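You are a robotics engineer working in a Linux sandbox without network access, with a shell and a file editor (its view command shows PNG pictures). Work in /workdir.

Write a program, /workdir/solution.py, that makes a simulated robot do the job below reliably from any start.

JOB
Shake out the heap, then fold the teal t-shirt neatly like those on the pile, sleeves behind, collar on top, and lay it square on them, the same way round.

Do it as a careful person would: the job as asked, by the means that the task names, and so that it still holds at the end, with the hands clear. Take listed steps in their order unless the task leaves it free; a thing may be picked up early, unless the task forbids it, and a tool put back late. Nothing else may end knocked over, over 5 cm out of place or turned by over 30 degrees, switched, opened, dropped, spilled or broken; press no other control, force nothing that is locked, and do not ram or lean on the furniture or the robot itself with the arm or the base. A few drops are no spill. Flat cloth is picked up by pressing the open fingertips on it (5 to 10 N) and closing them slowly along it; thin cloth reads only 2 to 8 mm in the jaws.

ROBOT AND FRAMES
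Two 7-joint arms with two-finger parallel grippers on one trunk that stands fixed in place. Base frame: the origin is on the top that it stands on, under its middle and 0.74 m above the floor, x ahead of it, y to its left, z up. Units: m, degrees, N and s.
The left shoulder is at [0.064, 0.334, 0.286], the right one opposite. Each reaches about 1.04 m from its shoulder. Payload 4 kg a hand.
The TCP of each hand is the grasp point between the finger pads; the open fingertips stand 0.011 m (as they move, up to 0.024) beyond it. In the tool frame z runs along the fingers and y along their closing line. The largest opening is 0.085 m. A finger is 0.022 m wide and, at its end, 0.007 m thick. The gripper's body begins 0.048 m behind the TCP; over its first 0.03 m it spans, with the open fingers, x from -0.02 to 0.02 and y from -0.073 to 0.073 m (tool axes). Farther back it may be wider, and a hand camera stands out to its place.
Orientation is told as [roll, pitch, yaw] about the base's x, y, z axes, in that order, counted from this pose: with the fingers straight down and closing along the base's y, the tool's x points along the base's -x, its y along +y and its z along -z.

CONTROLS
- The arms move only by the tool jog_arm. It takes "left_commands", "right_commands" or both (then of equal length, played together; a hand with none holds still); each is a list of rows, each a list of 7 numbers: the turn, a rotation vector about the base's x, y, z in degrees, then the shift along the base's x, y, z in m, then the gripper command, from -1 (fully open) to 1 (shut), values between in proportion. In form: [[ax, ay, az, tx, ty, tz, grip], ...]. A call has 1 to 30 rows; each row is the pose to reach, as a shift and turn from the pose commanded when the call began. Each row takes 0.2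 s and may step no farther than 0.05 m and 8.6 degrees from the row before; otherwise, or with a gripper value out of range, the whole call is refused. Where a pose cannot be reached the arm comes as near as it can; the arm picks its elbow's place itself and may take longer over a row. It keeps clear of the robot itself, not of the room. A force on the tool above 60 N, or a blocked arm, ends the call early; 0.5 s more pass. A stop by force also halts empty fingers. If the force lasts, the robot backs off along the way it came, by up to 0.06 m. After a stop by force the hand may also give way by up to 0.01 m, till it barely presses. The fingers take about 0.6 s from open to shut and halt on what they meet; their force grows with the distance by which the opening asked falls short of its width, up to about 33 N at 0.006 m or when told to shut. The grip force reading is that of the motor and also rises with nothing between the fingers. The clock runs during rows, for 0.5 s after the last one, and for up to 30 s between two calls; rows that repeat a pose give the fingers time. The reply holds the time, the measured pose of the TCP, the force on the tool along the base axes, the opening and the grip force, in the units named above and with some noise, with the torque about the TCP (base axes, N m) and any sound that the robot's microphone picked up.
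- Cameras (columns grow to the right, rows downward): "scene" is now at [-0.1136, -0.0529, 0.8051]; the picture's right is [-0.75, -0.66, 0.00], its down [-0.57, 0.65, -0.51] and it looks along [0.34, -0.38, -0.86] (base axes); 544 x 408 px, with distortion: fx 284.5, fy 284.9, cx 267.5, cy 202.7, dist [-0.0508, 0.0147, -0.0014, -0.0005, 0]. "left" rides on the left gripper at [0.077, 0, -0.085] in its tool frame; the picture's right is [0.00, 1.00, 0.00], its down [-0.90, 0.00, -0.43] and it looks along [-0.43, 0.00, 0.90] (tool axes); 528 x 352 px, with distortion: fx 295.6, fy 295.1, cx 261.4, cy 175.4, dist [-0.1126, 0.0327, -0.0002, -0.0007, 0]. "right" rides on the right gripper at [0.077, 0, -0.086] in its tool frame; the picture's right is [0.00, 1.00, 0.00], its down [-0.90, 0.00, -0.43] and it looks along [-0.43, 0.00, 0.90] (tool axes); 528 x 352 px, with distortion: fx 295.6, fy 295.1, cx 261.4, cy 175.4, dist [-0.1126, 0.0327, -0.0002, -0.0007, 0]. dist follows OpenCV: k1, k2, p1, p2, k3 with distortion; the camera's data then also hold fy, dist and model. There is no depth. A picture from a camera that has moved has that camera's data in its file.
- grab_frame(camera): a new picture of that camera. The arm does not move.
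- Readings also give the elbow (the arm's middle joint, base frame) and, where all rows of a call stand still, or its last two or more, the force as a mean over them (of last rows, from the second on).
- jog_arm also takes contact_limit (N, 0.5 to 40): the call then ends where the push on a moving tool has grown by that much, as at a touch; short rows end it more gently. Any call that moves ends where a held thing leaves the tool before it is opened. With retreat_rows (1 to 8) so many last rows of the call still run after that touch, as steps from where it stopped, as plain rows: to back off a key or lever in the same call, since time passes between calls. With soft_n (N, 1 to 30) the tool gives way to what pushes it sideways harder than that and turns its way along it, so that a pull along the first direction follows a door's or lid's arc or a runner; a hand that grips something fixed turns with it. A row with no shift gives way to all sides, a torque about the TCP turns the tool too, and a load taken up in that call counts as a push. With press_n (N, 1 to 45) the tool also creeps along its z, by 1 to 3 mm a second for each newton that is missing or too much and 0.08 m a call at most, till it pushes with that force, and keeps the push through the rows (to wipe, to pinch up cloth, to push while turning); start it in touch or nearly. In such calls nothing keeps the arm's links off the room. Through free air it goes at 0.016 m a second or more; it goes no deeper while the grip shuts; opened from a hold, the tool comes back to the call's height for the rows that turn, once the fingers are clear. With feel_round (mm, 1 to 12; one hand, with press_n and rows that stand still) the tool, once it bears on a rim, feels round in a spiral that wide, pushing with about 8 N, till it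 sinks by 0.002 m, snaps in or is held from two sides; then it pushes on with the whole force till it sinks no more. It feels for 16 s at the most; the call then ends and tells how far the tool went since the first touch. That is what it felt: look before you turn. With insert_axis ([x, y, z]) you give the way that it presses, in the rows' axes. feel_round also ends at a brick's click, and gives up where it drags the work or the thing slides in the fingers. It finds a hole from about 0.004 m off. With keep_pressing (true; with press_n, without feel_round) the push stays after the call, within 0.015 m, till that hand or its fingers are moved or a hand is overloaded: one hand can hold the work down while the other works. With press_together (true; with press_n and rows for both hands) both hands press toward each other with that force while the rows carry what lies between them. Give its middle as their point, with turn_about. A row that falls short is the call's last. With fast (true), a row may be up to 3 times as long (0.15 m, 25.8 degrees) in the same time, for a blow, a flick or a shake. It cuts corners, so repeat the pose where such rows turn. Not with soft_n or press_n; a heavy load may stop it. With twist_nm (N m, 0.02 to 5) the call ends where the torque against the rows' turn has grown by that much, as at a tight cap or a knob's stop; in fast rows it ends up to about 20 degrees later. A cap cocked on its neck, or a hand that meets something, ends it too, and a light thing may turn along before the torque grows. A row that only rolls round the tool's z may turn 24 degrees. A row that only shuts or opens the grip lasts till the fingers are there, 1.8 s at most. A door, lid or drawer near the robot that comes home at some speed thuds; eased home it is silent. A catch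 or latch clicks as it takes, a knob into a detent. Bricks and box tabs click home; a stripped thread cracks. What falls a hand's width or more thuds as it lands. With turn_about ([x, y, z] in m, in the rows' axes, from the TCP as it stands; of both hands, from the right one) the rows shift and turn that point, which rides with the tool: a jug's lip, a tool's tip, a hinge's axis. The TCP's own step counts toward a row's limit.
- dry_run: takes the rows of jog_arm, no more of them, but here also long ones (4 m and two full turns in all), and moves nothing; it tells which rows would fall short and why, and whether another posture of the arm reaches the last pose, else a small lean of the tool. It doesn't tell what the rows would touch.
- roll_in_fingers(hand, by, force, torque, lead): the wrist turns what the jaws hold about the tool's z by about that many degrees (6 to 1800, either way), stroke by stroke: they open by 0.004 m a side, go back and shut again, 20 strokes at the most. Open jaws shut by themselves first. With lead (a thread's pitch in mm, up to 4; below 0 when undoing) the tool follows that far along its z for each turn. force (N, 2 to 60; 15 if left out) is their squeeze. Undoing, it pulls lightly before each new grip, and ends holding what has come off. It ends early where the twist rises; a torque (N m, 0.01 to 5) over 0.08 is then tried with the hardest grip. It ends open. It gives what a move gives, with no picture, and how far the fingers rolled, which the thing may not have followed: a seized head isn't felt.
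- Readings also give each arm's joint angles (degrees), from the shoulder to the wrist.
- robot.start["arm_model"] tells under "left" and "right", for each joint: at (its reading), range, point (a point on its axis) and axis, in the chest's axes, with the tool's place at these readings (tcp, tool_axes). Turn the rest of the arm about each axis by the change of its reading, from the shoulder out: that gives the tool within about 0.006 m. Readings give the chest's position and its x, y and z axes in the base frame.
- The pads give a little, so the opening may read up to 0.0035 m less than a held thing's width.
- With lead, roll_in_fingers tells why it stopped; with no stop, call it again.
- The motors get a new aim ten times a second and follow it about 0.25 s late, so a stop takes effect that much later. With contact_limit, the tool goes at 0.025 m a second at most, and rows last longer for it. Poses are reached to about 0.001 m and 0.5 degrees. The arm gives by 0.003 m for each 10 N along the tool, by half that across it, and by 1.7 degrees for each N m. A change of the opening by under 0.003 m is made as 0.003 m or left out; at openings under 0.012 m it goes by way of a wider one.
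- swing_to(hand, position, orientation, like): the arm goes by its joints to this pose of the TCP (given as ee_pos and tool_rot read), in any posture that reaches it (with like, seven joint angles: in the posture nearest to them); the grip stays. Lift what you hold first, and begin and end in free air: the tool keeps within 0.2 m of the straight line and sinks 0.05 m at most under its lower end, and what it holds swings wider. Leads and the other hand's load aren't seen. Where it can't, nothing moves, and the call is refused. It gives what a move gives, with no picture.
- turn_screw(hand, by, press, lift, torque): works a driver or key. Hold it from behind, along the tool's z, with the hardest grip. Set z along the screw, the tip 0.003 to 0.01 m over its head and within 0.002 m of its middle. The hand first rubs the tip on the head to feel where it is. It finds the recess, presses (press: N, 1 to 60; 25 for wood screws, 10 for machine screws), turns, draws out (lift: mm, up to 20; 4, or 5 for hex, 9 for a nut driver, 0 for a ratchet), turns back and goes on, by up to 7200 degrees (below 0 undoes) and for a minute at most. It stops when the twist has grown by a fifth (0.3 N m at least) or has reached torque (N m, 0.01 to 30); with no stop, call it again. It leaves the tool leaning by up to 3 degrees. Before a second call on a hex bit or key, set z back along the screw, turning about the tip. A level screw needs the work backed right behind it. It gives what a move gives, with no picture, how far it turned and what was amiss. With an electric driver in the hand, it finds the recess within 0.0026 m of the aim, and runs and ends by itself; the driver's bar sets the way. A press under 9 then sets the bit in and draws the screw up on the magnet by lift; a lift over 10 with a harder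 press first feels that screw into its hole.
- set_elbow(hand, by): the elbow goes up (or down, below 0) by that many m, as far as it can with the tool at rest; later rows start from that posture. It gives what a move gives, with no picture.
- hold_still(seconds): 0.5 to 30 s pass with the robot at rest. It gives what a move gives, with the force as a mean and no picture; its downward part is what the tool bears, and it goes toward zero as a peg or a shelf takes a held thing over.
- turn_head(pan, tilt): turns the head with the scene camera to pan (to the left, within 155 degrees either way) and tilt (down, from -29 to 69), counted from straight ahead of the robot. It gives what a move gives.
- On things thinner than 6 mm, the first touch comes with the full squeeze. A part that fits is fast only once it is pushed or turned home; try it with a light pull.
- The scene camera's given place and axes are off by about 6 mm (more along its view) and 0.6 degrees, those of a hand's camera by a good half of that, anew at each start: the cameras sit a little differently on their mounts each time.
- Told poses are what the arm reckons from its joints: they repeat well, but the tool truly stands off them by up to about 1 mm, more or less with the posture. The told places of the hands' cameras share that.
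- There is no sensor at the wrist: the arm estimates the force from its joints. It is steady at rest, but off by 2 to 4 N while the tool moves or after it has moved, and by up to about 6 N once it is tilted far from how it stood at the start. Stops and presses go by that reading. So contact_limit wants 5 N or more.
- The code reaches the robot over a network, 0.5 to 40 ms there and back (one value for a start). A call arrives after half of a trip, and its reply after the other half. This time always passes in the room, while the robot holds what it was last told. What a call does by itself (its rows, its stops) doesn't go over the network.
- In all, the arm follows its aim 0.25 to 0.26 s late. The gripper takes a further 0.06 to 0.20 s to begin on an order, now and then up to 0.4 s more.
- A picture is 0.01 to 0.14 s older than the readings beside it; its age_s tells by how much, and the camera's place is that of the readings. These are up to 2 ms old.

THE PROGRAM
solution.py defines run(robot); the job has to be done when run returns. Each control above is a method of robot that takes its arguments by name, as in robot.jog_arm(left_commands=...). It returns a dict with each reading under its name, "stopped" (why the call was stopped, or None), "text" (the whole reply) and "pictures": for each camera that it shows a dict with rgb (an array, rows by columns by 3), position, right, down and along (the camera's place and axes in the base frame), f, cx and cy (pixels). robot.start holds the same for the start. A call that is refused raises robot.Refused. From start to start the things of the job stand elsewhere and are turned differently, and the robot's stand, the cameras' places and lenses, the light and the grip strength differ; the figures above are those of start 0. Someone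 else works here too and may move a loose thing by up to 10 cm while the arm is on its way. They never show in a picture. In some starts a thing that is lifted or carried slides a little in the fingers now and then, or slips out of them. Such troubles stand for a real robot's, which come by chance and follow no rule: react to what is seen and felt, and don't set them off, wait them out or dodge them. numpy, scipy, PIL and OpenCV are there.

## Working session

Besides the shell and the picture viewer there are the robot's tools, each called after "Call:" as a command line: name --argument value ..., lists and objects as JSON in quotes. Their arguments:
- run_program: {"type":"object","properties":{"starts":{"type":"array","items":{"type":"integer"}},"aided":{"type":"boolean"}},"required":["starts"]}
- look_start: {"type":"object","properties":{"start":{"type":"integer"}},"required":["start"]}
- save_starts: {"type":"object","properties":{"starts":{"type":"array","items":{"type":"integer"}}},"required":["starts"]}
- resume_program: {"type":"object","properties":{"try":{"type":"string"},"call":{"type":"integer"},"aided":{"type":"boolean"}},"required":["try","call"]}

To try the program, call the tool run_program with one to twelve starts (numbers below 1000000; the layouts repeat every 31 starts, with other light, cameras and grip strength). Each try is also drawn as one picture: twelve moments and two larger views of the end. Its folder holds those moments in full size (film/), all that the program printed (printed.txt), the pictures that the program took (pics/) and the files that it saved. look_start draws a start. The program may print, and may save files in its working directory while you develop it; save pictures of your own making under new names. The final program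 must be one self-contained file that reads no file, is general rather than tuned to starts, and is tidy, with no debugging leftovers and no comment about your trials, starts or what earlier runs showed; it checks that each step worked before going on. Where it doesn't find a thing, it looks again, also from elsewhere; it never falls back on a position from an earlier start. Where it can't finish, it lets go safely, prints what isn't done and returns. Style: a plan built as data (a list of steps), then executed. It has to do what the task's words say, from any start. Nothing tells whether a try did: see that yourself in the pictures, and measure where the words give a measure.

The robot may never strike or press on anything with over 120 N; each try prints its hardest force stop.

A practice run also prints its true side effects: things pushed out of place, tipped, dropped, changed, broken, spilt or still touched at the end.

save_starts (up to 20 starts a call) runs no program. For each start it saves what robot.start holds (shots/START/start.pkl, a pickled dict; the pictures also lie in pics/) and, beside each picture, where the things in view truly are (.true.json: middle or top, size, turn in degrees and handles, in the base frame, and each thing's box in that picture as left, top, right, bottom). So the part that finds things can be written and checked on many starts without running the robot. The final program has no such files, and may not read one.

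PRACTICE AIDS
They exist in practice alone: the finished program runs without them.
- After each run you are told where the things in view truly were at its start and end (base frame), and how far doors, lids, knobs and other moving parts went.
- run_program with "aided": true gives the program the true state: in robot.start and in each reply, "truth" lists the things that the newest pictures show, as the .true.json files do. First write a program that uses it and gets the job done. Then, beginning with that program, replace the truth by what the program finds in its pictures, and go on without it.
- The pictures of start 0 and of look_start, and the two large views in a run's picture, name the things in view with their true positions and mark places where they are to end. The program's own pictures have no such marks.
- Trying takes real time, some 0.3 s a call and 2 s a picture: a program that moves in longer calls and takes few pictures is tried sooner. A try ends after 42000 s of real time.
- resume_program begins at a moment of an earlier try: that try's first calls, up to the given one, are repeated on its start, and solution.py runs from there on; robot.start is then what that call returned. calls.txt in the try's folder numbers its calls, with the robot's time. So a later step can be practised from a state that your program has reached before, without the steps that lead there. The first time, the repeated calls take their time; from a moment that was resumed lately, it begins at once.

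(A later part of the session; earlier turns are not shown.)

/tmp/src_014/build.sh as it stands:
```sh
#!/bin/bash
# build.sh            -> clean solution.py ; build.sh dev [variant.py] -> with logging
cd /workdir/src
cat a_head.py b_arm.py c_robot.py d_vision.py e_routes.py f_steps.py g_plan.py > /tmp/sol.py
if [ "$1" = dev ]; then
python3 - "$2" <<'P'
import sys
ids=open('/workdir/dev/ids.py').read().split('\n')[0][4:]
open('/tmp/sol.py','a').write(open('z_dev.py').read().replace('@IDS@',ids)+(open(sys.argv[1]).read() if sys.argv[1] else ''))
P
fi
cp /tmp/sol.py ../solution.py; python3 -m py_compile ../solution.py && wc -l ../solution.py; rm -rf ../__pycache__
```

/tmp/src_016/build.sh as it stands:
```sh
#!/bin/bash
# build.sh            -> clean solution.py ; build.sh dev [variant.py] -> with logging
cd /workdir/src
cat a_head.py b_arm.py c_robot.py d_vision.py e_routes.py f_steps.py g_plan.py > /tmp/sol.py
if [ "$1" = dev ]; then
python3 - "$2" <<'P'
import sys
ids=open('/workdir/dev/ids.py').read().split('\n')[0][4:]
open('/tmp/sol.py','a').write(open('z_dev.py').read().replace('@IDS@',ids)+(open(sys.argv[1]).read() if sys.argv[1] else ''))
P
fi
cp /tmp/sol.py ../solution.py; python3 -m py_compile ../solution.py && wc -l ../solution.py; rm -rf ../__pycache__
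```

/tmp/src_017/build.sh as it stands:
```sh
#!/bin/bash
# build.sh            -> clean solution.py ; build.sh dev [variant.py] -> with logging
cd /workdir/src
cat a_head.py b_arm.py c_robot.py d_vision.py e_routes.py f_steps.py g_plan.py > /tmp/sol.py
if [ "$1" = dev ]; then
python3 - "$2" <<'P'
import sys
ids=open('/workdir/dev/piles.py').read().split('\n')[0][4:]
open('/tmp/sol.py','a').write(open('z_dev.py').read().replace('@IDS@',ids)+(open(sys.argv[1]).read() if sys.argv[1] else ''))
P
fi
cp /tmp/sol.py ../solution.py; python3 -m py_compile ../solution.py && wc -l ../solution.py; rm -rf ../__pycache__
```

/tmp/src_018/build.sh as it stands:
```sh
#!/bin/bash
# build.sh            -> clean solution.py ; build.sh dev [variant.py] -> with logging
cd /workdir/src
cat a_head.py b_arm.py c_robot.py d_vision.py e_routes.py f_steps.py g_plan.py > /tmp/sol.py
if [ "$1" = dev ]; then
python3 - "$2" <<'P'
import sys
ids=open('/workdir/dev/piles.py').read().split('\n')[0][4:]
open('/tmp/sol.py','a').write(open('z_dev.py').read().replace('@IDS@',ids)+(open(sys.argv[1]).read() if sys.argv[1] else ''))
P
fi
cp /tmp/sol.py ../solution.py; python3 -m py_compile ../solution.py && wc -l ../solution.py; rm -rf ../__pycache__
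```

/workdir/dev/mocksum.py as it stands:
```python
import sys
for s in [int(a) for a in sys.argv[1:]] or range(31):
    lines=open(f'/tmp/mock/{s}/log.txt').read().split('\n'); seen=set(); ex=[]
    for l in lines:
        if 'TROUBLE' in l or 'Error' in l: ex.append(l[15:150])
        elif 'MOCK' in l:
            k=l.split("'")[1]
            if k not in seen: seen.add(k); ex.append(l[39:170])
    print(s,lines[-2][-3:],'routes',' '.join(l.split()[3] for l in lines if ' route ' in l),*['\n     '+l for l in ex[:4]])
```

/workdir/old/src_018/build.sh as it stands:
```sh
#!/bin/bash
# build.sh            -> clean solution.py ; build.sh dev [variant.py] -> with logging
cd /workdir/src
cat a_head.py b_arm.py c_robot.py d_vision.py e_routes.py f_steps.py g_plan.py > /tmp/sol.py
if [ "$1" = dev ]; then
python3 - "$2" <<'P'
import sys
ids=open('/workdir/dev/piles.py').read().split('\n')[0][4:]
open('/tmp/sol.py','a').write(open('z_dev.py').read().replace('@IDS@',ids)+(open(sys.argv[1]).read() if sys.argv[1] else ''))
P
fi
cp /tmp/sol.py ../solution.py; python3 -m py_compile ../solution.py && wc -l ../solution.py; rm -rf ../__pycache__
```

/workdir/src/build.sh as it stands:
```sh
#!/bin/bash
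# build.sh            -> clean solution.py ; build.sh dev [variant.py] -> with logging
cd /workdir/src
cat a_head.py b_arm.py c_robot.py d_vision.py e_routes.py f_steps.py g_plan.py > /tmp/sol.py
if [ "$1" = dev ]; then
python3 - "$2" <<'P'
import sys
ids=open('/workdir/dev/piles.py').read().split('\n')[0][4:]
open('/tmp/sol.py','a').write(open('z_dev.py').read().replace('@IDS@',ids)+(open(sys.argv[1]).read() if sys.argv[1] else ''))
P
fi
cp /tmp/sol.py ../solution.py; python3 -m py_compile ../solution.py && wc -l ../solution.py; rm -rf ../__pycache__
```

```bash
cd /workdir; cat /tmp/mock.out | tail -40; pgrep -af t_mock; python3 dev/mocksum.py 2>&1 | tail -70
```

```text
     OUBLE I can't see the shirt -> find l w0.0850 g0 z0.455 F[0.0, 0.0, 0.0] r w0.0350 g0 z0.270 F[0.0, 0.0, 0.0] 
     OUBLE I can't see the shirt -> find l w0.0850 g0 z0.455 F[0.0, 0.0, 0.0] r w0.0350 g0 z0.270 F[0.0, 0.0, 0.0] 
     OUBLE I can't see the shirt -> find l w0.0850 g0 z0.455 F[0.0, 0.0, 0.0] r w0.0350 g0 z0.270 F[0.0, 0.0, 0.0] 
     OUBLE I can't see the shirt -> find l w0.0850 g0 z0.455 F[0.0, 0.0, 0.0] r w0.0350 g0 z0.270 F[0.0, 0.0, 0.0] 
     OUBLE I can't see the shirt -> find l w0.0850 g0 z0.455 F[0.0, 0.0, 0.0] r w0.0350 g0 z0.270 F[0.0, 0.0, 0.0] 
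     OUBLE I can't see the shirt -> find l w0.0850 g0 z0.455 F[0.0, 0.0, 0.0] r w0.0350 g0 z0.270 F[0.0, 0.0, 0.0] 
     OUBLE I can't see the shirt -> find l w0.0850 g0 z0.455 F[0.0, 0.0, 0.0] r w0.0350 g0 z0.270 F[0.0, 0.0, 0.0]
15 t 406.6 routes 0.3 18.3 6.1 0.9 0.5 14.1 75.8 343.0 
      MOCK strain l,r,crowd ([42.4, 0.0, 0.1], 23, 24, 'stack', 'span 0.75 bend 68 twist 68 rad 0.71 body 0.019 own 0.690 low 0.313') 
      MOCK strain l,r,crowd ([36.4, 0.0, 0.1], 0, 24, 'stack', 'span 0.75 bend 68 twist 67 rad 0.71 body 0.018 own 0.686 low 0.302') 
     OUBLE forced -> unfold l w0.0300 g0 z0.221 F[0.0, 0.0, 0.0] r w0.0850 g0 z0.395 F[0.0, 0.0, 0.0] 
     OUBLE the cloth lies where the hands cannot get at it -> None l w0.0350 g0 z0.221 F[0.0, 0.0, 0.0] r w0.0850 g0 z0.395 F[0.0, 0.0, 0.0] 
     OUBLE I can't see the shirt -> find l w0.0350 g0 z0.221 F[0.0, 0.0, 0.0] r w0.0850 g0 z0.395 F[0.0, 0.0, 0.0] 
     OUBLE I can't see the shirt -> find l w0.0350 g0 z0.270 F[0.0, 0.0, 0.0] r w0.0850 g0 z0.455 F[0.0, 0.0, 0.0] 
     OUBLE I can't see the shirt -> find l w0.0350 g0 z0.270 F[0.0, 0.0, 0.0] r w0.0850 g0 z0.455 F[0.0, 0.0, 0.0] 
     OUBLE I can't see the shirt -> find l w0.0350 g0 z0.270 F[0.0, 0.0, 0.0] r w0.0850 g0 z0.455 F[0.0, 0.0, 0.0] 
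     OUBLE I can't see the shirt -> find l w0.0350 g0 z0.270 F[0.0, 0.0, 0.0] r w0.0850 g0 z0.455 F[0.0, 0.0, 0.0] 
     OUBLE I can't see the shirt -> find l w0.0350 g0 z0.270 F[0.0, 0.0, 0.0] r w0.0850 g0 z0.455 F[0.0, 0.0, 0.0] 
     OUBLE I can't see the shirt -> find l w0.0350 g0 z0.270 F[0.0, 0.0, 0.0] r w0.0850 g0 z0.455 F[0.0, 0.0, 0.0] 
     OUBLE I can't see the shirt -> find l w0.0350 g0 z0.270 F[0.0, 0.0, 0.0] r w0.0850 g0 z0.455 F[0.0, 0.0, 0.0] 
     OUBLE I can't see the shirt -> find l w0.0350 g0 z0.270 F[0.0, 0.0, 0.0] r w0.0850 g0 z0.455 F[0.0, 0.0, 0.0] 
     OUBLE I can't see the shirt -> find l w0.0350 g0 z0.270 F[0.0, 0.0, 0.0] r w0.0850 g0 z0.455 F[0.0, 0.0, 0.0] 
     OUBLE I can't see the shirt -> find l w0.0350 g0 z0.270 F[0.0, 0.0, 0.0] r w0.0850 g0 z0.455 F[0.0, 0.0, 0.0]
16 t 605.0 routes 0.0 12.2 4.7 0.4 0.2 8.6 10.7 13.8 1.9 4.7 0.4 0.2 8.6 10.7 
      MOCK strain l,r,crowd ([0.4, 9.0, 0.0], 1, 15, 'shake', 'span 0.37 bend 31 twist -33 rad 0.36 body 0.008 own 0.237 low 0.092') 
     OUBLE forced -> unfold l w0.0300 g0 z0.270 F[0.0, 0.0, 0.0] r w0.0850 g0 z0.395 F[0.0, 0.0, 0.0]
17 t 640.8 routes 0.0 1.5 5.0 13.8 3.1 9.6 16.9 19.2 1.4 8.0 0.9 1.4 12.7 12.6 
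      MOCK strain l,r,crowd ([0.0, 0.0, 4.3], 0, 1, 'left side', 'span 0.63 bend 82 twist -53 rad 0.61 body 0.032 own 0.444 low 0.198') 
      MOCK strain l,r,crowd ([0.0, 0.0, 4.3], 0, 1, 'left side', 'span 0.63 bend 82 twist -53 rad 0.61 body 0.032 own 0.444 low 0.198') 
     OUBLE forced -> unfold l w0.0300 g0 z0.270 F[0.0, 0.0, 0.0] r w0.0850 g0 z0.395 F[0.0, 0.0, 0.0]
18 t 617.7 routes 0.0 13.3 4.2 0.4 0.6 10.4 10.5 16.1 2.2 4.2 0.4 0.6 10.4 10.5 
     OUBLE forced -> unfold l w0.0850 g0 z0.395 F[0.0, 0.0, 0.0] r w0.0300 g0 z0.270 F[0.0, 0.0, 0.0]
19 t 414.2 routes 1.2 1.8 6.3 0.6 0.4 16.0 26.0 288.2 
     OUBLE forced -> unfold l w0.0300 g0 z0.222 F[0.0, 0.0, 0.0] r w0.0850 g0 z0.395 F[0.0, 0.0, 0.0] 
     OUBLE the cloth lies where the hands cannot get at it -> None l w0.0350 g0 z0.222 F[0.0, 0.0, 0.0] r w0.0850 g0 z0.395 F[0.0, 0.0, 0.0] 
     OUBLE I can't see the shirt -> find l w0.0350 g0 z0.222 F[0.0, 0.0, 0.0] r w0.0850 g0 z0.395 F[0.0, 0.0, 0.0] 
     OUBLE I can't see the shirt -> find l w0.0350 g0 z0.270 F[0.0, 0.0, 0.0] r w0.0850 g0 z0.462 F[0.0, 0.0, 0.0] 
     OUBLE I can't see the shirt -> find l w0.0350 g0 z0.270 F[0.0, 0.0, 0.0] r w0.0850 g0 z0.462 F[0.0, 0.0, 0.0] 
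     OUBLE I can't see the shirt -> find l w0.0350 g0 z0.270 F[0.0, 0.0, 0.0] r w0.0850 g0 z0.462 F[0.0, 0.0, 0.0] 
     OUBLE forced -> unfold l w0.0300 g0 z0.270 F[0.0, 0.0, 0.0] r w0.0850 g0 z0.395 F[0.0, 0.0, 0.0] 
     OUBLE the cloth lies where the hands cannot get at it -> None l w0.0350 g0 z0.270 F[0.0, 0.0, 0.0] r w0.0850 g0 z0.395 F[0.0, 0.0, 0.0] 
     OUBLE I can't see the shirt -> find l w0.0350 g0 z0.270 F[0.0, 0.0, 0.0] r w0.0850 g0 z0.395 F[0.0, 0.0, 0.0] 
     OUBLE I can't see the shirt -> find l w0.0350 g0 z0.270 F[0.0, 0.0, 0.0] r w0.0850 g0 z0.455 F[0.0, 0.0, 0.0]
8 END routes 0.0 1.3 4.4 6.4 3.1 10.2 15.7 166.8 
     OUBLE forced -> unfold l w0.0300 g0 z0.270 F[0.0, 0.0, 0.0] r w0.0850 g0 z0.395 F[0.0, 0.0, 0.0] 
     OUBLE the cloth lies where the hands cannot get at it -> None l w0.0350 g0 z0.270 F[0.0, 0.0, 0.0] r w0.0850 g0 z0.395 F[0.0, 0.0, 0.0] 
     OUBLE I can't see the shirt -> find l w0.0350 g0 z0.270 F[0.0, 0.0, 0.0] r w0.0850 g0 z0.395 F[0.0, 0.0, 0.0] 
     OUBLE I can't see the shirt -> find l w0.0350 g0 z0.270 F[0.0, 0.0, 0.0] r w0.0850 g0 z0.455 F[0.0, 0.0, 0.0]
9 END routes 0.0 2.0 4.6 7.6 3.5 10.6 14.8 40.7 2.7 8.1 0.8 0.8 17.0 15.8 
     OUBLE forced -> unfold l w0.0300 g0 z0.270 F[0.0, 0.0, 0.0] r w0.0850 g0 z0.395 F[0.0, 0.0, 0.0] 
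     [0.0, 17.5, 0.0], 27, 28, 'unfold', 'span 0.73 bend 77 twist -95 rad 0.71 body 0.017 own 0.638 low 0.192')
10 END routes 0.0 1.3 6.0 11.4 3.6 10.5 16.9 157.4 
     OUBLE forced -> unfold l w0.0300 g0 z0.270 F[0.0, 0.0, 0.0] r w0.0850 g0 z0.395 F[0.0, 0.0, 0.0] 
     OUBLE the cloth lies where the hands cannot get at it -> None l w0.0350 g0 z0.270 F[0.0, 0.0, 0.0] r w0.0850 g0 z0.395 F[0.0, 0.0, 0.0] 
     OUBLE I can't see the shirt -> find l w0.0350 g0 z0.270 F[0.0, 0.0, 0.0] r w0.0850 g0 z0.395 F[0.0, 0.0, 0.0] 
     OUBLE I can't see the shirt -> find l w0.0350 g0 z0.270 F[0.0, 0.0, 0.0] r w0.0850 g0 z0.455 F[0.0, 0.0, 0.0]
11 END routes 0.0 9.3 251.3 7.3 251.3 7.3 251.3 7.3 251.3 7.3 251.3 7.3 251.3 7.3 251.3 7.3 251.3 7.3 251.3 7.3 251.3 7.3 251.3 7.3 251.3 7.3 251.3 
     OUBLE the cloth lies where the hands cannot get at it -> None l w0.0850 g0 z0.453 F[0.0, 0.0, 0.0] r w0.0850 g0 z0.270 F[0.0, 0.0, 0.0] 
     OUBLE the cloth lies where the hands cannot get at it -> None l w0.0850 g0 z0.453 F[0.0, 0.0, 0.0] r w0.0850 g0 z0.270 F[0.0, 0.0, 0.0] 
     OUBLE the cloth lies where the hands cannot get at it -> None l w0.0850 g0 z0.453 F[0.0, 0.0, 0.0] r w0.0850 g0 z0.270 F[0.0, 0.0, 0.0] 
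     OUBLE the cloth lies where the hands cannot get at it -> None l w0.0850 g0 z0.453 F[0.0, 0.0, 0.0] r w0.0850 g0 z0.270 F[0.0, 0.0, 0.0]
12 END routes 0.0 2.3 3.9 8.3 3.4 8.8 16.0 50.5 2.4 3.9 8.3 3.4 8.8 16.0 
     OUBLE forced -> unfold l w0.0300 g0 z0.270 F[0.0, 0.0, 0.0] r w0.0850 g0 z0.395 F[0.0, 0.0, 0.0] 
     [19.0, 2.2, 0.6], 24, 28, 'unfold', 'span 0.28 bend 24 twist -1 rad 0.27 body 0.004 own 0.157 low 0.091')
13 END routes 0.0 4.6 3.3 3.9 2.1 7.3 62.9 27.6 1.8 7.4 0.8 1.2 12.1 15.4 
     [42.8, 0.0, 0.0], 18, 22, 'stack', 'span 0.75 bend 73 twist 36 rad 0.70 body 0.021 own 0.680 low 0.332') 
     OUBLE forced -> unfold l w0.0300 g0 z0.270 F[0.0, 0.0, 0.0] r w0.0850 g0 z0.395 F[0.0, 0.0, 0.0] 
     [0.1, 5.2, 0.3], 28, 29, 'unfold', 'span 0.72 bend 72 twist -107 rad 0.70 body 0.021 own 0.625 low 0.192')
14 END routes 0.0 8.6 4.1 1.6 1.7 10.0 10.2 162.4 
     OUBLE forced -> unfold l w0.0850 g0 z0.395 F[0.0, 0.0, 0.0] r w0.0300 g0 z0.270 F[0.0, 0.0, 0.0] 
     OUBLE the cloth lies where the hands cannot get at it -> None l w0.0850 g0 z0.395 F[0.0, 0.0, 0.0] r w0.0350 g0 z0.270 F[0.0, 0.0, 0.0] 
     OUBLE I can't see the shirt -> find l w0.0850 g0 z0.395 F[0.0, 0.0, 0.0] r w0.0350 g0 z0.270 F[0.0, 0.0, 0.0] 
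     OUBLE I can't see the shirt -> find l w0.0850 g0 z0.455 F[0.0, 0.0, 0.0] r w0.0350 g0 z0.270 F[0.0, 0.0, 0.0]
15 END routes 0.3 18.3 6.1 0.9 0.5 14.1 75.8 343.0 
     [42.4, 0.0, 0.1], 23, 24, 'stack', 'span 0.75 bend 68 twist 68 rad 0.71 body 0.019 own 0.690 low 0.313') 
     OUBLE forced -> unfold l w0.0300 g0 z0.221 F[0.0, 0.0, 0.0] r w0.0850 g0 z0.395 F[0.0, 0.0, 0.0] 
     OUBLE the cloth lies where the hands cannot get at it -> None l w0.0350 g0 z0.221 F[0.0, 0.0, 0.0] r w0.0850 g0 z0.395 F[0.0, 0.0, 0.0] 
     OUBLE I can't see the shirt -> find l w0.0350 g0 z0.221 F[0.0, 0.0, 0.0] r w0.0850 g0 z0.395 F[0.0, 0.0, 0.0]
16 END routes 0.0 12.2 4.7 0.4 0.2 8.6 10.7 13.8 1.9 4.7 0.4 0.2 8.6 10.7 
     [0.4, 9.0, 0.0], 1, 15, 'shake', 'span 0.37 bend 31 twist -33 rad 0.36 body 0.008 own 0.237 low 0.092') 
     OUBLE forced -> unfold l w0.0300 g0 z0.270 F[0.0, 0.0, 0.0] r w0.0850 g0 z0.395 F[0.0, 0.0, 0.0]
17 END routes 0.0 1.5 5.0 13.8 3.1 9.6 16.9 19.2 1.4 8.0 0.9 1.4 12.7 12.6 
     [0.0, 0.0, 4.3], 0, 1, 'left side', 'span 0.63 bend 82 twist -53 rad 0.61 body 0.032 own 0.444 low 0.198') 
     OUBLE forced -> unfold l w0.0300 g0 z0.270 F[0.0, 0.0, 0.0] r w0.0850 g0 z0.395 F[0.0, 0.0, 0.0]
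18 END routes 0.0 13.3 4.2 0.4 0.6 10.4 10.5 16.1 2.2 4.2 0.4 0.6 10.4 10.5 
     OUBLE forced -> unfold l w0.0850 g0 z0.395 F[0.0, 0.0, 0.0] r w0.0300 g0 z0.270 F[0.0, 0.0, 0.0]
19 END routes 1.2 1.8 6.3 0.6 0.4 16.0 26.0 288.2 
     OUBLE forced -> unfold l w0.0300 g0 z0.222 F[0.0, 0.0, 0.0] r w0.0850 g0 z0.395 F[0.0, 0.0, 0.0] 
     OUBLE the cloth lies where the hands cannot get at it -> None l w0.0350 g0 z0.222 F[0.0, 0.0, 0.0] r w0.0850 g0 z0.395 F[0.0, 0.0, 0.0] 
     OUBLE I can't see the shirt -> find l w0.0350 g0 z0.222 F[0.0, 0.0, 0.0] r w0.0850 g0 z0.395 F[0.0, 0.0, 0.0] 
     OUBLE I can't see the shirt -> find l w0.0350 g0 z0.270 F[0.0, 0.0, 0.0] r w0.0850 g0 z0.462 F[0.0, 0.0, 0.0]
20 END routes 0.0 2.5 4.5 13.6 3.9 10.8 15.1 110.1 
     OUBLE forced -> unfold l w0.0300 g0 z0.270 F[0.0, 0.0, 0.0] r w0.0850 g0 z0.395 F[0.0, 0.0, 0.0] 
     OUBLE the cloth lies where the hands cannot get at it -> None l w0.0350 g0 z0.270 F[0.0, 0.0, 0.0] r w0.0850 g0 z0.395 F[0.0, 0.0, 0.0] 
     OUBLE I can't see the shirt -> find l w0.0350 g0 z0.270 F[0.0, 0.0, 0.0] r w0.0850 g0 z0.395 F[0.0, 0.0, 0.0] 
     OUBLE I can't see the shirt -> find l w0.0350 g0 z0.270 F[0.0, 0.0, 0.0] r w0.0850 g0 z0.452 F[0.0, 0.0, 0.0]
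21 END routes 0.0 10.1 4.6 0.8 3.1 11.3 10.9 18.0 3.7 4.6 0.8 3.1 11.3 10.9 
     OUBLE forced -> unfold l w0.0300 g0 z0.223 F[0.0, 0.0, 0.0] r w0.0850 g0 z0.395 F[0.0, 0.0, 0.0]
22 045 routes 0.0
23 045 routes 0.0
24 END routes 0.0 3.0 4.0 7.7 3.3 7.9 15.8 
     [0.0, 0.0, 6.6], 1, 5, 'left side', 'span 0.53 bend 50 twist -71 rad 0.52 body 0.037 own 0.415 low 0.163')
25 END routes 0.0 1.7 5.4 7.1 3.0 7.8 15.3
26 END routes 0.0 7.8 4.8 0.6 1.9 10.6 11.6
27 END routes 0.0 2.4 3.9 2.8 1.2 8.5 16.5
28 END routes 0.0 13.0 7.7 0.2 0.6 12.5 32.7 
     [9.0, 0.0, 0.0], 12, 22, 'stack', 'span 0.72 bend 46 twist 27 rad 0.68 body 0.023 own 0.683 low 0.315')
29 END routes 0.3 4.2 8.1 1.0 1.1 9.1 0.8 14.7 0.0
30 END routes 0.0 7.8 6.5 0.6 1.7 7.3 14.1
```

```bash
cd /workdir; wc -l src/*.py; cat build.sh
```

```text
    94 src/a_head.py
   221 src/b_arm.py
   274 src/c_robot.py
   269 src/d_vision.py
   386 src/e_routes.py
   486 src/f_steps.py
    66 src/g_plan.py
    14 src/t_lib.py
   124 src/t_mock.py
    15 src/t_plan.py
    21 src/t_state.py
     0 src/v0.py
    38 src/v1.py
     8 src/v10.py
    26 src/v11.py
     4 src/v12.py
     1 src/v13.py
     1 src/v14.py
     1 src/v15.py
     9 src/v2.py
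    16 src/v3.py
     8 src/v4.py
    13 src/v5.py
    17 src/v6.py
    10 src/v7.py
    12 src/v8.py
    19 src/v9.py
   147 src/z_dev.py
  2300 totalcat: build.sh: No such file or directory
```

```bash
cd /workdir/src; cat build.sh; cat a_head.py b_arm.py
```

```text
#!/bin/bash
# build.sh            -> clean solution.py ; build.sh dev [variant.py] -> with logging
cd /workdir/src
cat a_head.py b_arm.py c_robot.py d_vision.py e_routes.py f_steps.py g_plan.py > /tmp/sol.py
if [ "$1" = dev ]; then
python3 - "$2" <<'P'
import sys
ids=open('/workdir/dev/piles.py').read().split('\n')[0][4:]
open('/tmp/sol.py','a').write(open('z_dev.py').read().replace('@IDS@',ids)+(open(sys.argv[1]).read() if sys.argv[1] else ''))
P
fi
cp /tmp/sol.py ../solution.py; python3 -m py_compile ../solution.py && wc -l ../solution.py; rm -rf ../__pycache__
"""Shake out a t-shirt, fold it like those on the pile and lay it on them.

Lengths are in metres and angles in degrees, in the robot's base frame.
"""
import itertools
from contextlib import suppress
from dataclasses import dataclass, field, replace
from functools import cached_property

import cv2
import numpy as np
from scipy import ndimage
from scipy.spatial.transform import Rotation

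HANDS = ('left', 'right')
UP = np.array([0.0, 0.0, 1.0])


class Trouble(Exception):
    """A step didn't work; `then` names the step to go on with."""

    def __init__(self, why, then=None):
        super().__init__(why)
        self.then = then


class Missed(Trouble):
    """A pinch caught nothing; the cloth still lies much as it did."""


# ---------------------------------------------------------------- geometry

def norm(v):
    return np.linalg.norm(v, axis=-1)


def unit(v):
    return v / np.maximum(norm(v), 1e-9)[..., None]


def heading(angle):
    return np.stack([np.cos(np.radians(angle)), np.sin(np.radians(angle))], -1)


def bearing(v):
    return np.degrees(np.arctan2(v[..., 1], v[..., 0]))


def wrap(angle):
    return (angle + 180) % 360 - 180


def lifted(xy, z):
    """Points of the table plane, given a height."""
    xy = np.asarray(xy, float)
    return np.concatenate([xy, np.broadcast_to(z, xy.shape[:-1])[..., None]], -1)


def ring(middle, radius):
    return middle + radius * heading(np.arange(0, 360, 30))


@dataclass
class Frame:
    """Axes on the table: s runs along the angle, t to the left of it."""
    origin: np.ndarray
    angle: float

    def at(self, s, t=0.0):
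        s, t = np.asarray(s)[..., None], np.asarray(t)[..., None]
        return self.origin + s * heading(self.angle) + t * heading(self.angle + 90)

    def of(self, xy):
        d = xy - self.origin
        return (d * heading(self.angle)).sum(-1), (d * heading(self.angle + 90)).sum(-1)


@dataclass
class Box(Frame):
    """A rectangle about its origin, with the height of its top."""
    length: float
    width: float
    top: float = 0.0

    def outside(self, xy):
        """How far points lie outside the edges; below 0 inside."""
        s, t = self.of(xy)
        return np.maximum(np.abs(s) - self.length / 2, np.abs(t) - self.width / 2)

    def within(self, xy, margin):
        """The nearest point that lies so far inside the edges."""
        most = np.array([self.length, self.width]) / 2 - margin
        return self.at(*np.clip(self.of(xy), -most, most))


# ---------------------------------------------------------------- arm model
# A pose is [x, y, z, yaw, lean x, lean y]: the TCP of the upright hand, the side that its
# camera is on (the fingers close across it) and the angle by which it leans on its fingertips.

SHOULDER = {'left': np.array([0.06, 0.33, 0.286]), 'right': np.array([0.06, -0.33, 0.286])}
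UPPER_ARM, FOREARM, HAND_LENGTH = 0.421, 0.314, 0.3095
FINGERTIPS = 0.018                          # where they hold cloth, beyond the TCP
HAND_CAMERA = np.array([0.077, 0.0, -0.085])
HAND_CAMERA_AXES = np.array([[0, 1, 0], [-0.9, 0, -0.43], [-0.43, 0, 0.9]]).T
HAND_BALLS = np.array([                     # x, y, z in the tool frame, and radius
    [0, 0.018, 0, 0.014], [0, -0.018, 0, 0.014], [0, 0.036, -0.058, 0.026],
    [0, -0.036, -0.058, 0.026], [0.083, 0, -0.097, 0.032], [0, 0, -0.11, 0.045],
    [0, 0, -0.175, 0.047], [0, 0, -0.24, 0.047], [0, 0, -0.31, 0.052]])
ALONG_FOREARM, ALONG_UPPER_ARM = np.arange(1, 5)[:, None] / 4, np.arange(1, 6)[:, None] / 5
ARM_RADII = np.r_[HAND_BALLS[:, 3], np.full(9, 0.053)]
WARY_RADII = np.r_[HAND_BALLS[:, 3], np.full(9, 0.068)]     # the elbows may drift
POSTS = np.array([[0, 0, 0.057], [0.06, 0.33, 0.048], [0.06, -0.33, 0.048]])    # x, y, radius
BODY_BALLS = np.array(
    [[0, 0, z, 0.058] for z in (0.02, 0.07, 0.12)]
    + [[-0.27 * (z - 0.14), 0, z, 0.04] for z in np.arange(0.19, 0.85, 0.08)]
    + [[x, y, z, 0.061] for x, y, _ in POSTS[1:] for z in (0.03, 0.09, 0.15, 0.21)])
BALKED = {hand: [] for hand in HANDS}       # the balls of each arm at poses that it didn't reach

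LEANS = {
    'fixed': np.zeros((1, 2)),
    'pinch': np.arange(-30, 31, 6)[:, None] * np.array([1.0, 0.0]),     # both tips stay level
    'free': np.vstack([np.zeros((1, 2))] + [
        size * heading(np.arange(count) * 360 / count)
        for size, count in ((11, 8), (22, 8), (35, 12), (50, 12))])}
TOO_HARD = 20.0


@dataclass
class Key:
    """A waypoint of one hand; `freedom` and `slack` tell how its lean and yaw may vary."""
    point: np.ndarray
    yaw: float
    gap: float = 0.0
    lean: np.ndarray = field(default_factory=lambda: np.zeros(2))
    freedom: str = 'free'
    slack: float = 0.0
    step: float = 0.045
    slide: np.ndarray = field(default_factory=lambda: np.zeros(2))     # while the fingers shut
    stiff: float = 0.0      # how far beyond the fingertips the held cloth follows their lean


def tool_axes(pose):
    """The tool's axes, as the columns of a matrix."""
    c, s = np.moveaxis(heading(pose[..., 3]), -1, 0)
    o = np.zeros_like(c)
    upright = np.stack([c, s, o, s, -c, o, o, o, o - 1], -1).reshape(c.shape + (3, 3))
    tilt = np.radians(np.stack([-pose[..., 5], pose[..., 4], o], -1)).reshape(-1, 3)
    return Rotation.from_rotvec(tilt).as_matrix().reshape(upright.shape) @ upright


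def tcp_shift(axes):
    """How far the TCP moves as the hand leans over."""
    return -FINGERTIPS * (axes[..., 2] + UP)


def tcp_of(pose):
    return pose[..., :3] + tcp_shift(tool_axes(pose))


def ramp(value, easy, limit):
    """A cost that starts at `easy`, is 1 at `limit` and rises steeply beyond it."""
    v = np.maximum((value - easy) / (limit - easy), 0)
    return np.minimum(v, 1) ** 2 + 3 * TOO_HARD * np.maximum(v - 1, 0)


def gap_between(balls, radii, others, other_radii):
    """The least distance between two sets of balls."""
    square = ((balls ** 2).sum(-1)[..., None] + (others ** 2).sum(-1)[..., None, :]
              - 2 * balls @ np.swapaxes(others, -1, -2))
    return (np.sqrt(np.maximum(square, 0)) - radii[:, None] - other_radii).min((-1, -2))


class Arm:
    """One arm, elbow up, at an array of poses."""

    def __init__(self, hand, pose):
        axes, shoulder = tool_axes(pose), SHOULDER[hand]
        tcp = pose[..., :3] + tcp_shift(axes)
        wrist = tcp - HAND_LENGTH * axes[..., 2]
        self.span = norm(wrist - shoulder)
        self.radius = norm((wrist - shoulder)[..., :2])
        out = unit(wrist - shoulder)
        d = np.clip(self.span, 0.12, UPPER_ARM + FOREARM - 1e-3)[..., None]
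        foot = (UPPER_ARM ** 2 - FOREARM ** 2 + d * d) / (2 * d)
        rise = np.sqrt(np.maximum(UPPER_ARM ** 2 - foot ** 2, 0))
        self.elbow = shoulder + foot * out + rise * unit(UP - out * out[..., 2:])
        along = (unit(wrist - self.elbow) * axes[..., 2]).sum(-1)
        self.bend = np.degrees(np.arccos(np.clip(along, -1, 1)))
        side = np.cross(UP, out)
        self.twist = np.degrees(np.arctan2((side * axes[..., 0]).sum(-1),
                                           -(side * axes[..., 1]).sum(-1)))
        self.hand, self.shoulder, self.wrist, self.fingers = hand, shoulder, wrist, axes[..., 2]
        self.lean = norm(pose[..., 4:6])
        wrist, elbow = wrist[..., None, :], self.elbow[..., None, :]
        self.balls = np.concatenate([
            tcp[..., None, :] + HAND_BALLS[:, :3] @ np.swapaxes(axes, -1, -2),
            wrist + ALONG_FOREARM * (elbow - wrist),
            elbow + ALONG_UPPER_ARM * (shoulder - elbow)], -2)

    def joints(self):
        """The joint angles, from the shoulder to the wrist, but for a lean to the side."""
        mirror, way = np.sign(self.shoulder[1]), bearing(self.wrist - self.shoulder)
        links = np.array([self.elbow - self.shoulder, self.wrist - self.elbow, self.fingers])
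        tilts = np.degrees(np.arctan2(links[:, :2] @ heading(way), links[:, 2]))
        shoulder, elbow, wrist = wrap(np.diff(tilts, prepend=0))
        return [-mirror * way, shoulder, 0, elbow, 0, wrist, -mirror * self.twist]

    def strain(self, pile=None):
        """The cost of nearing a joint's end, the robot's body, the table or the pile."""
        body = gap_between(self.balls[..., :-4, :], ARM_RADII[:-4],
                           BODY_BALLS[:, :3], BODY_BALLS[:, 3])
        own = norm(self.balls[..., :7, :] - self.shoulder) - ARM_RADII[:7] - 0.07
        low, radii = self.balls[..., 2:6, :], ARM_RADII[2:6]
        ground = low[..., 2] - radii
        if pile is not None:
            ground = np.minimum(ground, np.maximum(ground - pile.top,
                                                   pile.outside(low[..., :2]) - radii))
        return (ramp(self.span, 0.30, 0.262) + ramp(self.span, 0.66, 0.715)
                + ramp(self.bend, 100, 113) + ramp(self.radius, 0.25, 0.15)
                + ramp(np.abs(self.twist) + 0.4 * np.minimum(self.lean, 35), 122, 165)
                + ramp(body, 0.04, 0.012) + ramp(own.min(-1), 0.08, 0.03)
                + ramp(ground.min(-1), 0.025, 0.006)
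                + TOO_HARD * sum(norm(self.balls - balls).max(-1) < 0.05 for balls in BALKED[self.hand]))

    def crowding(self, balls):
        """The cost of nearing the other arm."""
        return ramp(gap_between(self.balls, WARY_RADII, balls, WARY_RADII), 0.055, 0.018)


class Choices:
    """The poses that one hand may take at each of its keys."""

    def __init__(self, hand, keys, turn, skew, pile):
        count = len(LEANS['free'])
        self.poses = np.zeros((len(keys), count, 6))
        extras = np.zeros((len(keys), count))
        moves = unit(np.diff([key.point[:2] for key in keys[:1] + keys], axis=0))
        for poses, extra, key, move in zip(self.poses, extras, keys, moves):
            leans = np.resize(LEANS[key.freedom], (count, 2))
            yaw = key.yaw + skew * key.slack
            poses[:, :4] = *key.point, yaw + turn
            poses[:, 4:] = Frame(key.lean, yaw).at(*leans.T)
            poses[:, :2] += key.stiff * np.sin(np.radians(poses[:, 4:] - key.lean))
            extra[:] = ((norm(leans) / (20 if key.freedom == 'pinch' else 50)) ** 2
                        + (skew * key.slack / 50) ** 2)
            if key.gap and key.freedom == 'free':       # fingers that point ahead would hook the cloth
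                extra += 2 * ramp(-poses[:, 4:] @ move, 5, 28)
        self.arm = Arm(hand, self.poses)
        self.cost = self.arm.strain(pile) + extras + ramp(norm(self.poses[..., 4:]), 55, 72)
        before, after = self.poses[:-1, :, None], self.poses[1:, None, :]
        free = np.array([key.freedom != 'pinch' for key in keys[1:]])[:, None, None]
        room = 15 + 170 * free * norm(after[..., :3] - before[..., :3])
        wanted = np.diff([key.lean for key in keys], axis=0)[:, None, None]
        jump = np.abs(self.arm.twist[1:, None, :] - self.arm.twist[:-1, :, None]) > 110
        sway = (norm(after[..., 4:] - before[..., 4:] - wanted) / room) ** 2
        self.change = sway + sway ** 2 / 2 + 5 * TOO_HARD * jump

    def best(self, other=None):
        """The cheapest chain of poses: its cost, the poses and the arm's balls."""
        cost = self.cost if other is None else self.cost + self.arm.crowding(other[:, None])
        total, back = cost[0], []
        for change, here in zip(self.change, cost[1:]):
            back.append((total[:, None] + change).argmin(0))
            total = (total[:, None] + change).min(0) + here
        chain = [total.argmin()]
        for step in reversed(back):
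            chain.insert(0, step[chain[0]])
        index = np.arange(len(chain)), chain
        return total.min(), self.poses[index], self.arm.balls[index]


@dataclass
class Route:
    """Keys of one or both hands, played together, and the poses chosen for them."""
    keys: dict
    poses: dict
    cost: float


def solve(keys, pile=None, turns=(0, 180)):
    """Choose each hand's camera side and leans so that the arms stay at ease and apart."""
    def cheapest_first(picks):
        return sorted(picks, key=lambda pick: sum(chain[0] for _, chain in pick))

    options = []
    for hand in keys:
        skews = (-1, -0.5, 0, 0.5, 1) if any(key.slack for key in keys[hand]) else (0,)
        sides = [[Choices(hand, keys[hand], turn, skew, pile) for skew in skews] for turn in turns]
        options.append([[(choice, choice.best()) for choice in side] for side in sides])
    best = Route(keys, {}, np.inf)
    for pick in cheapest_first(pick for sides in itertools.product(*options)
                               for pick in cheapest_first(itertools.product(*sides))[:7]):
        choices, alone = zip(*pick)
        least = sum(chain[0] for chain in alone)
        for first in range(len(pick)):      # the hand that gives way first
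            if least + 3 * first >= best.cost:
                break
            chains = list(alone)
            if len(pick) == 2:
                for i in (first, 1 - first, first, 1 - first):
                    chains[i] = choices[i].best(chains[1 - i][2])
            cost = sum(chain[0] for chain in chains)
            if cost < best.cost:
                best = Route(keys, {hand: chain[1] for hand, chain in zip(keys, chains)}, cost)
    return best


def solve_either(tracks, pile=None):
    """Solve one or two tracks of keys, giving each to the hand that suits it best."""
    route = min((solve(dict(zip(hands, tracks)), pile)
                 for hands in itertools.permutations(HANDS, len(tracks))), key=lambda r: r.cost)
    if route.cost > 0.8 * TOO_HARD:         # then the fingers may close somewhat askew
        route = solve({hand: [replace(key, slack=30) for key in track]
                       for hand, track in route.keys.items()}, pile)
    return route
```

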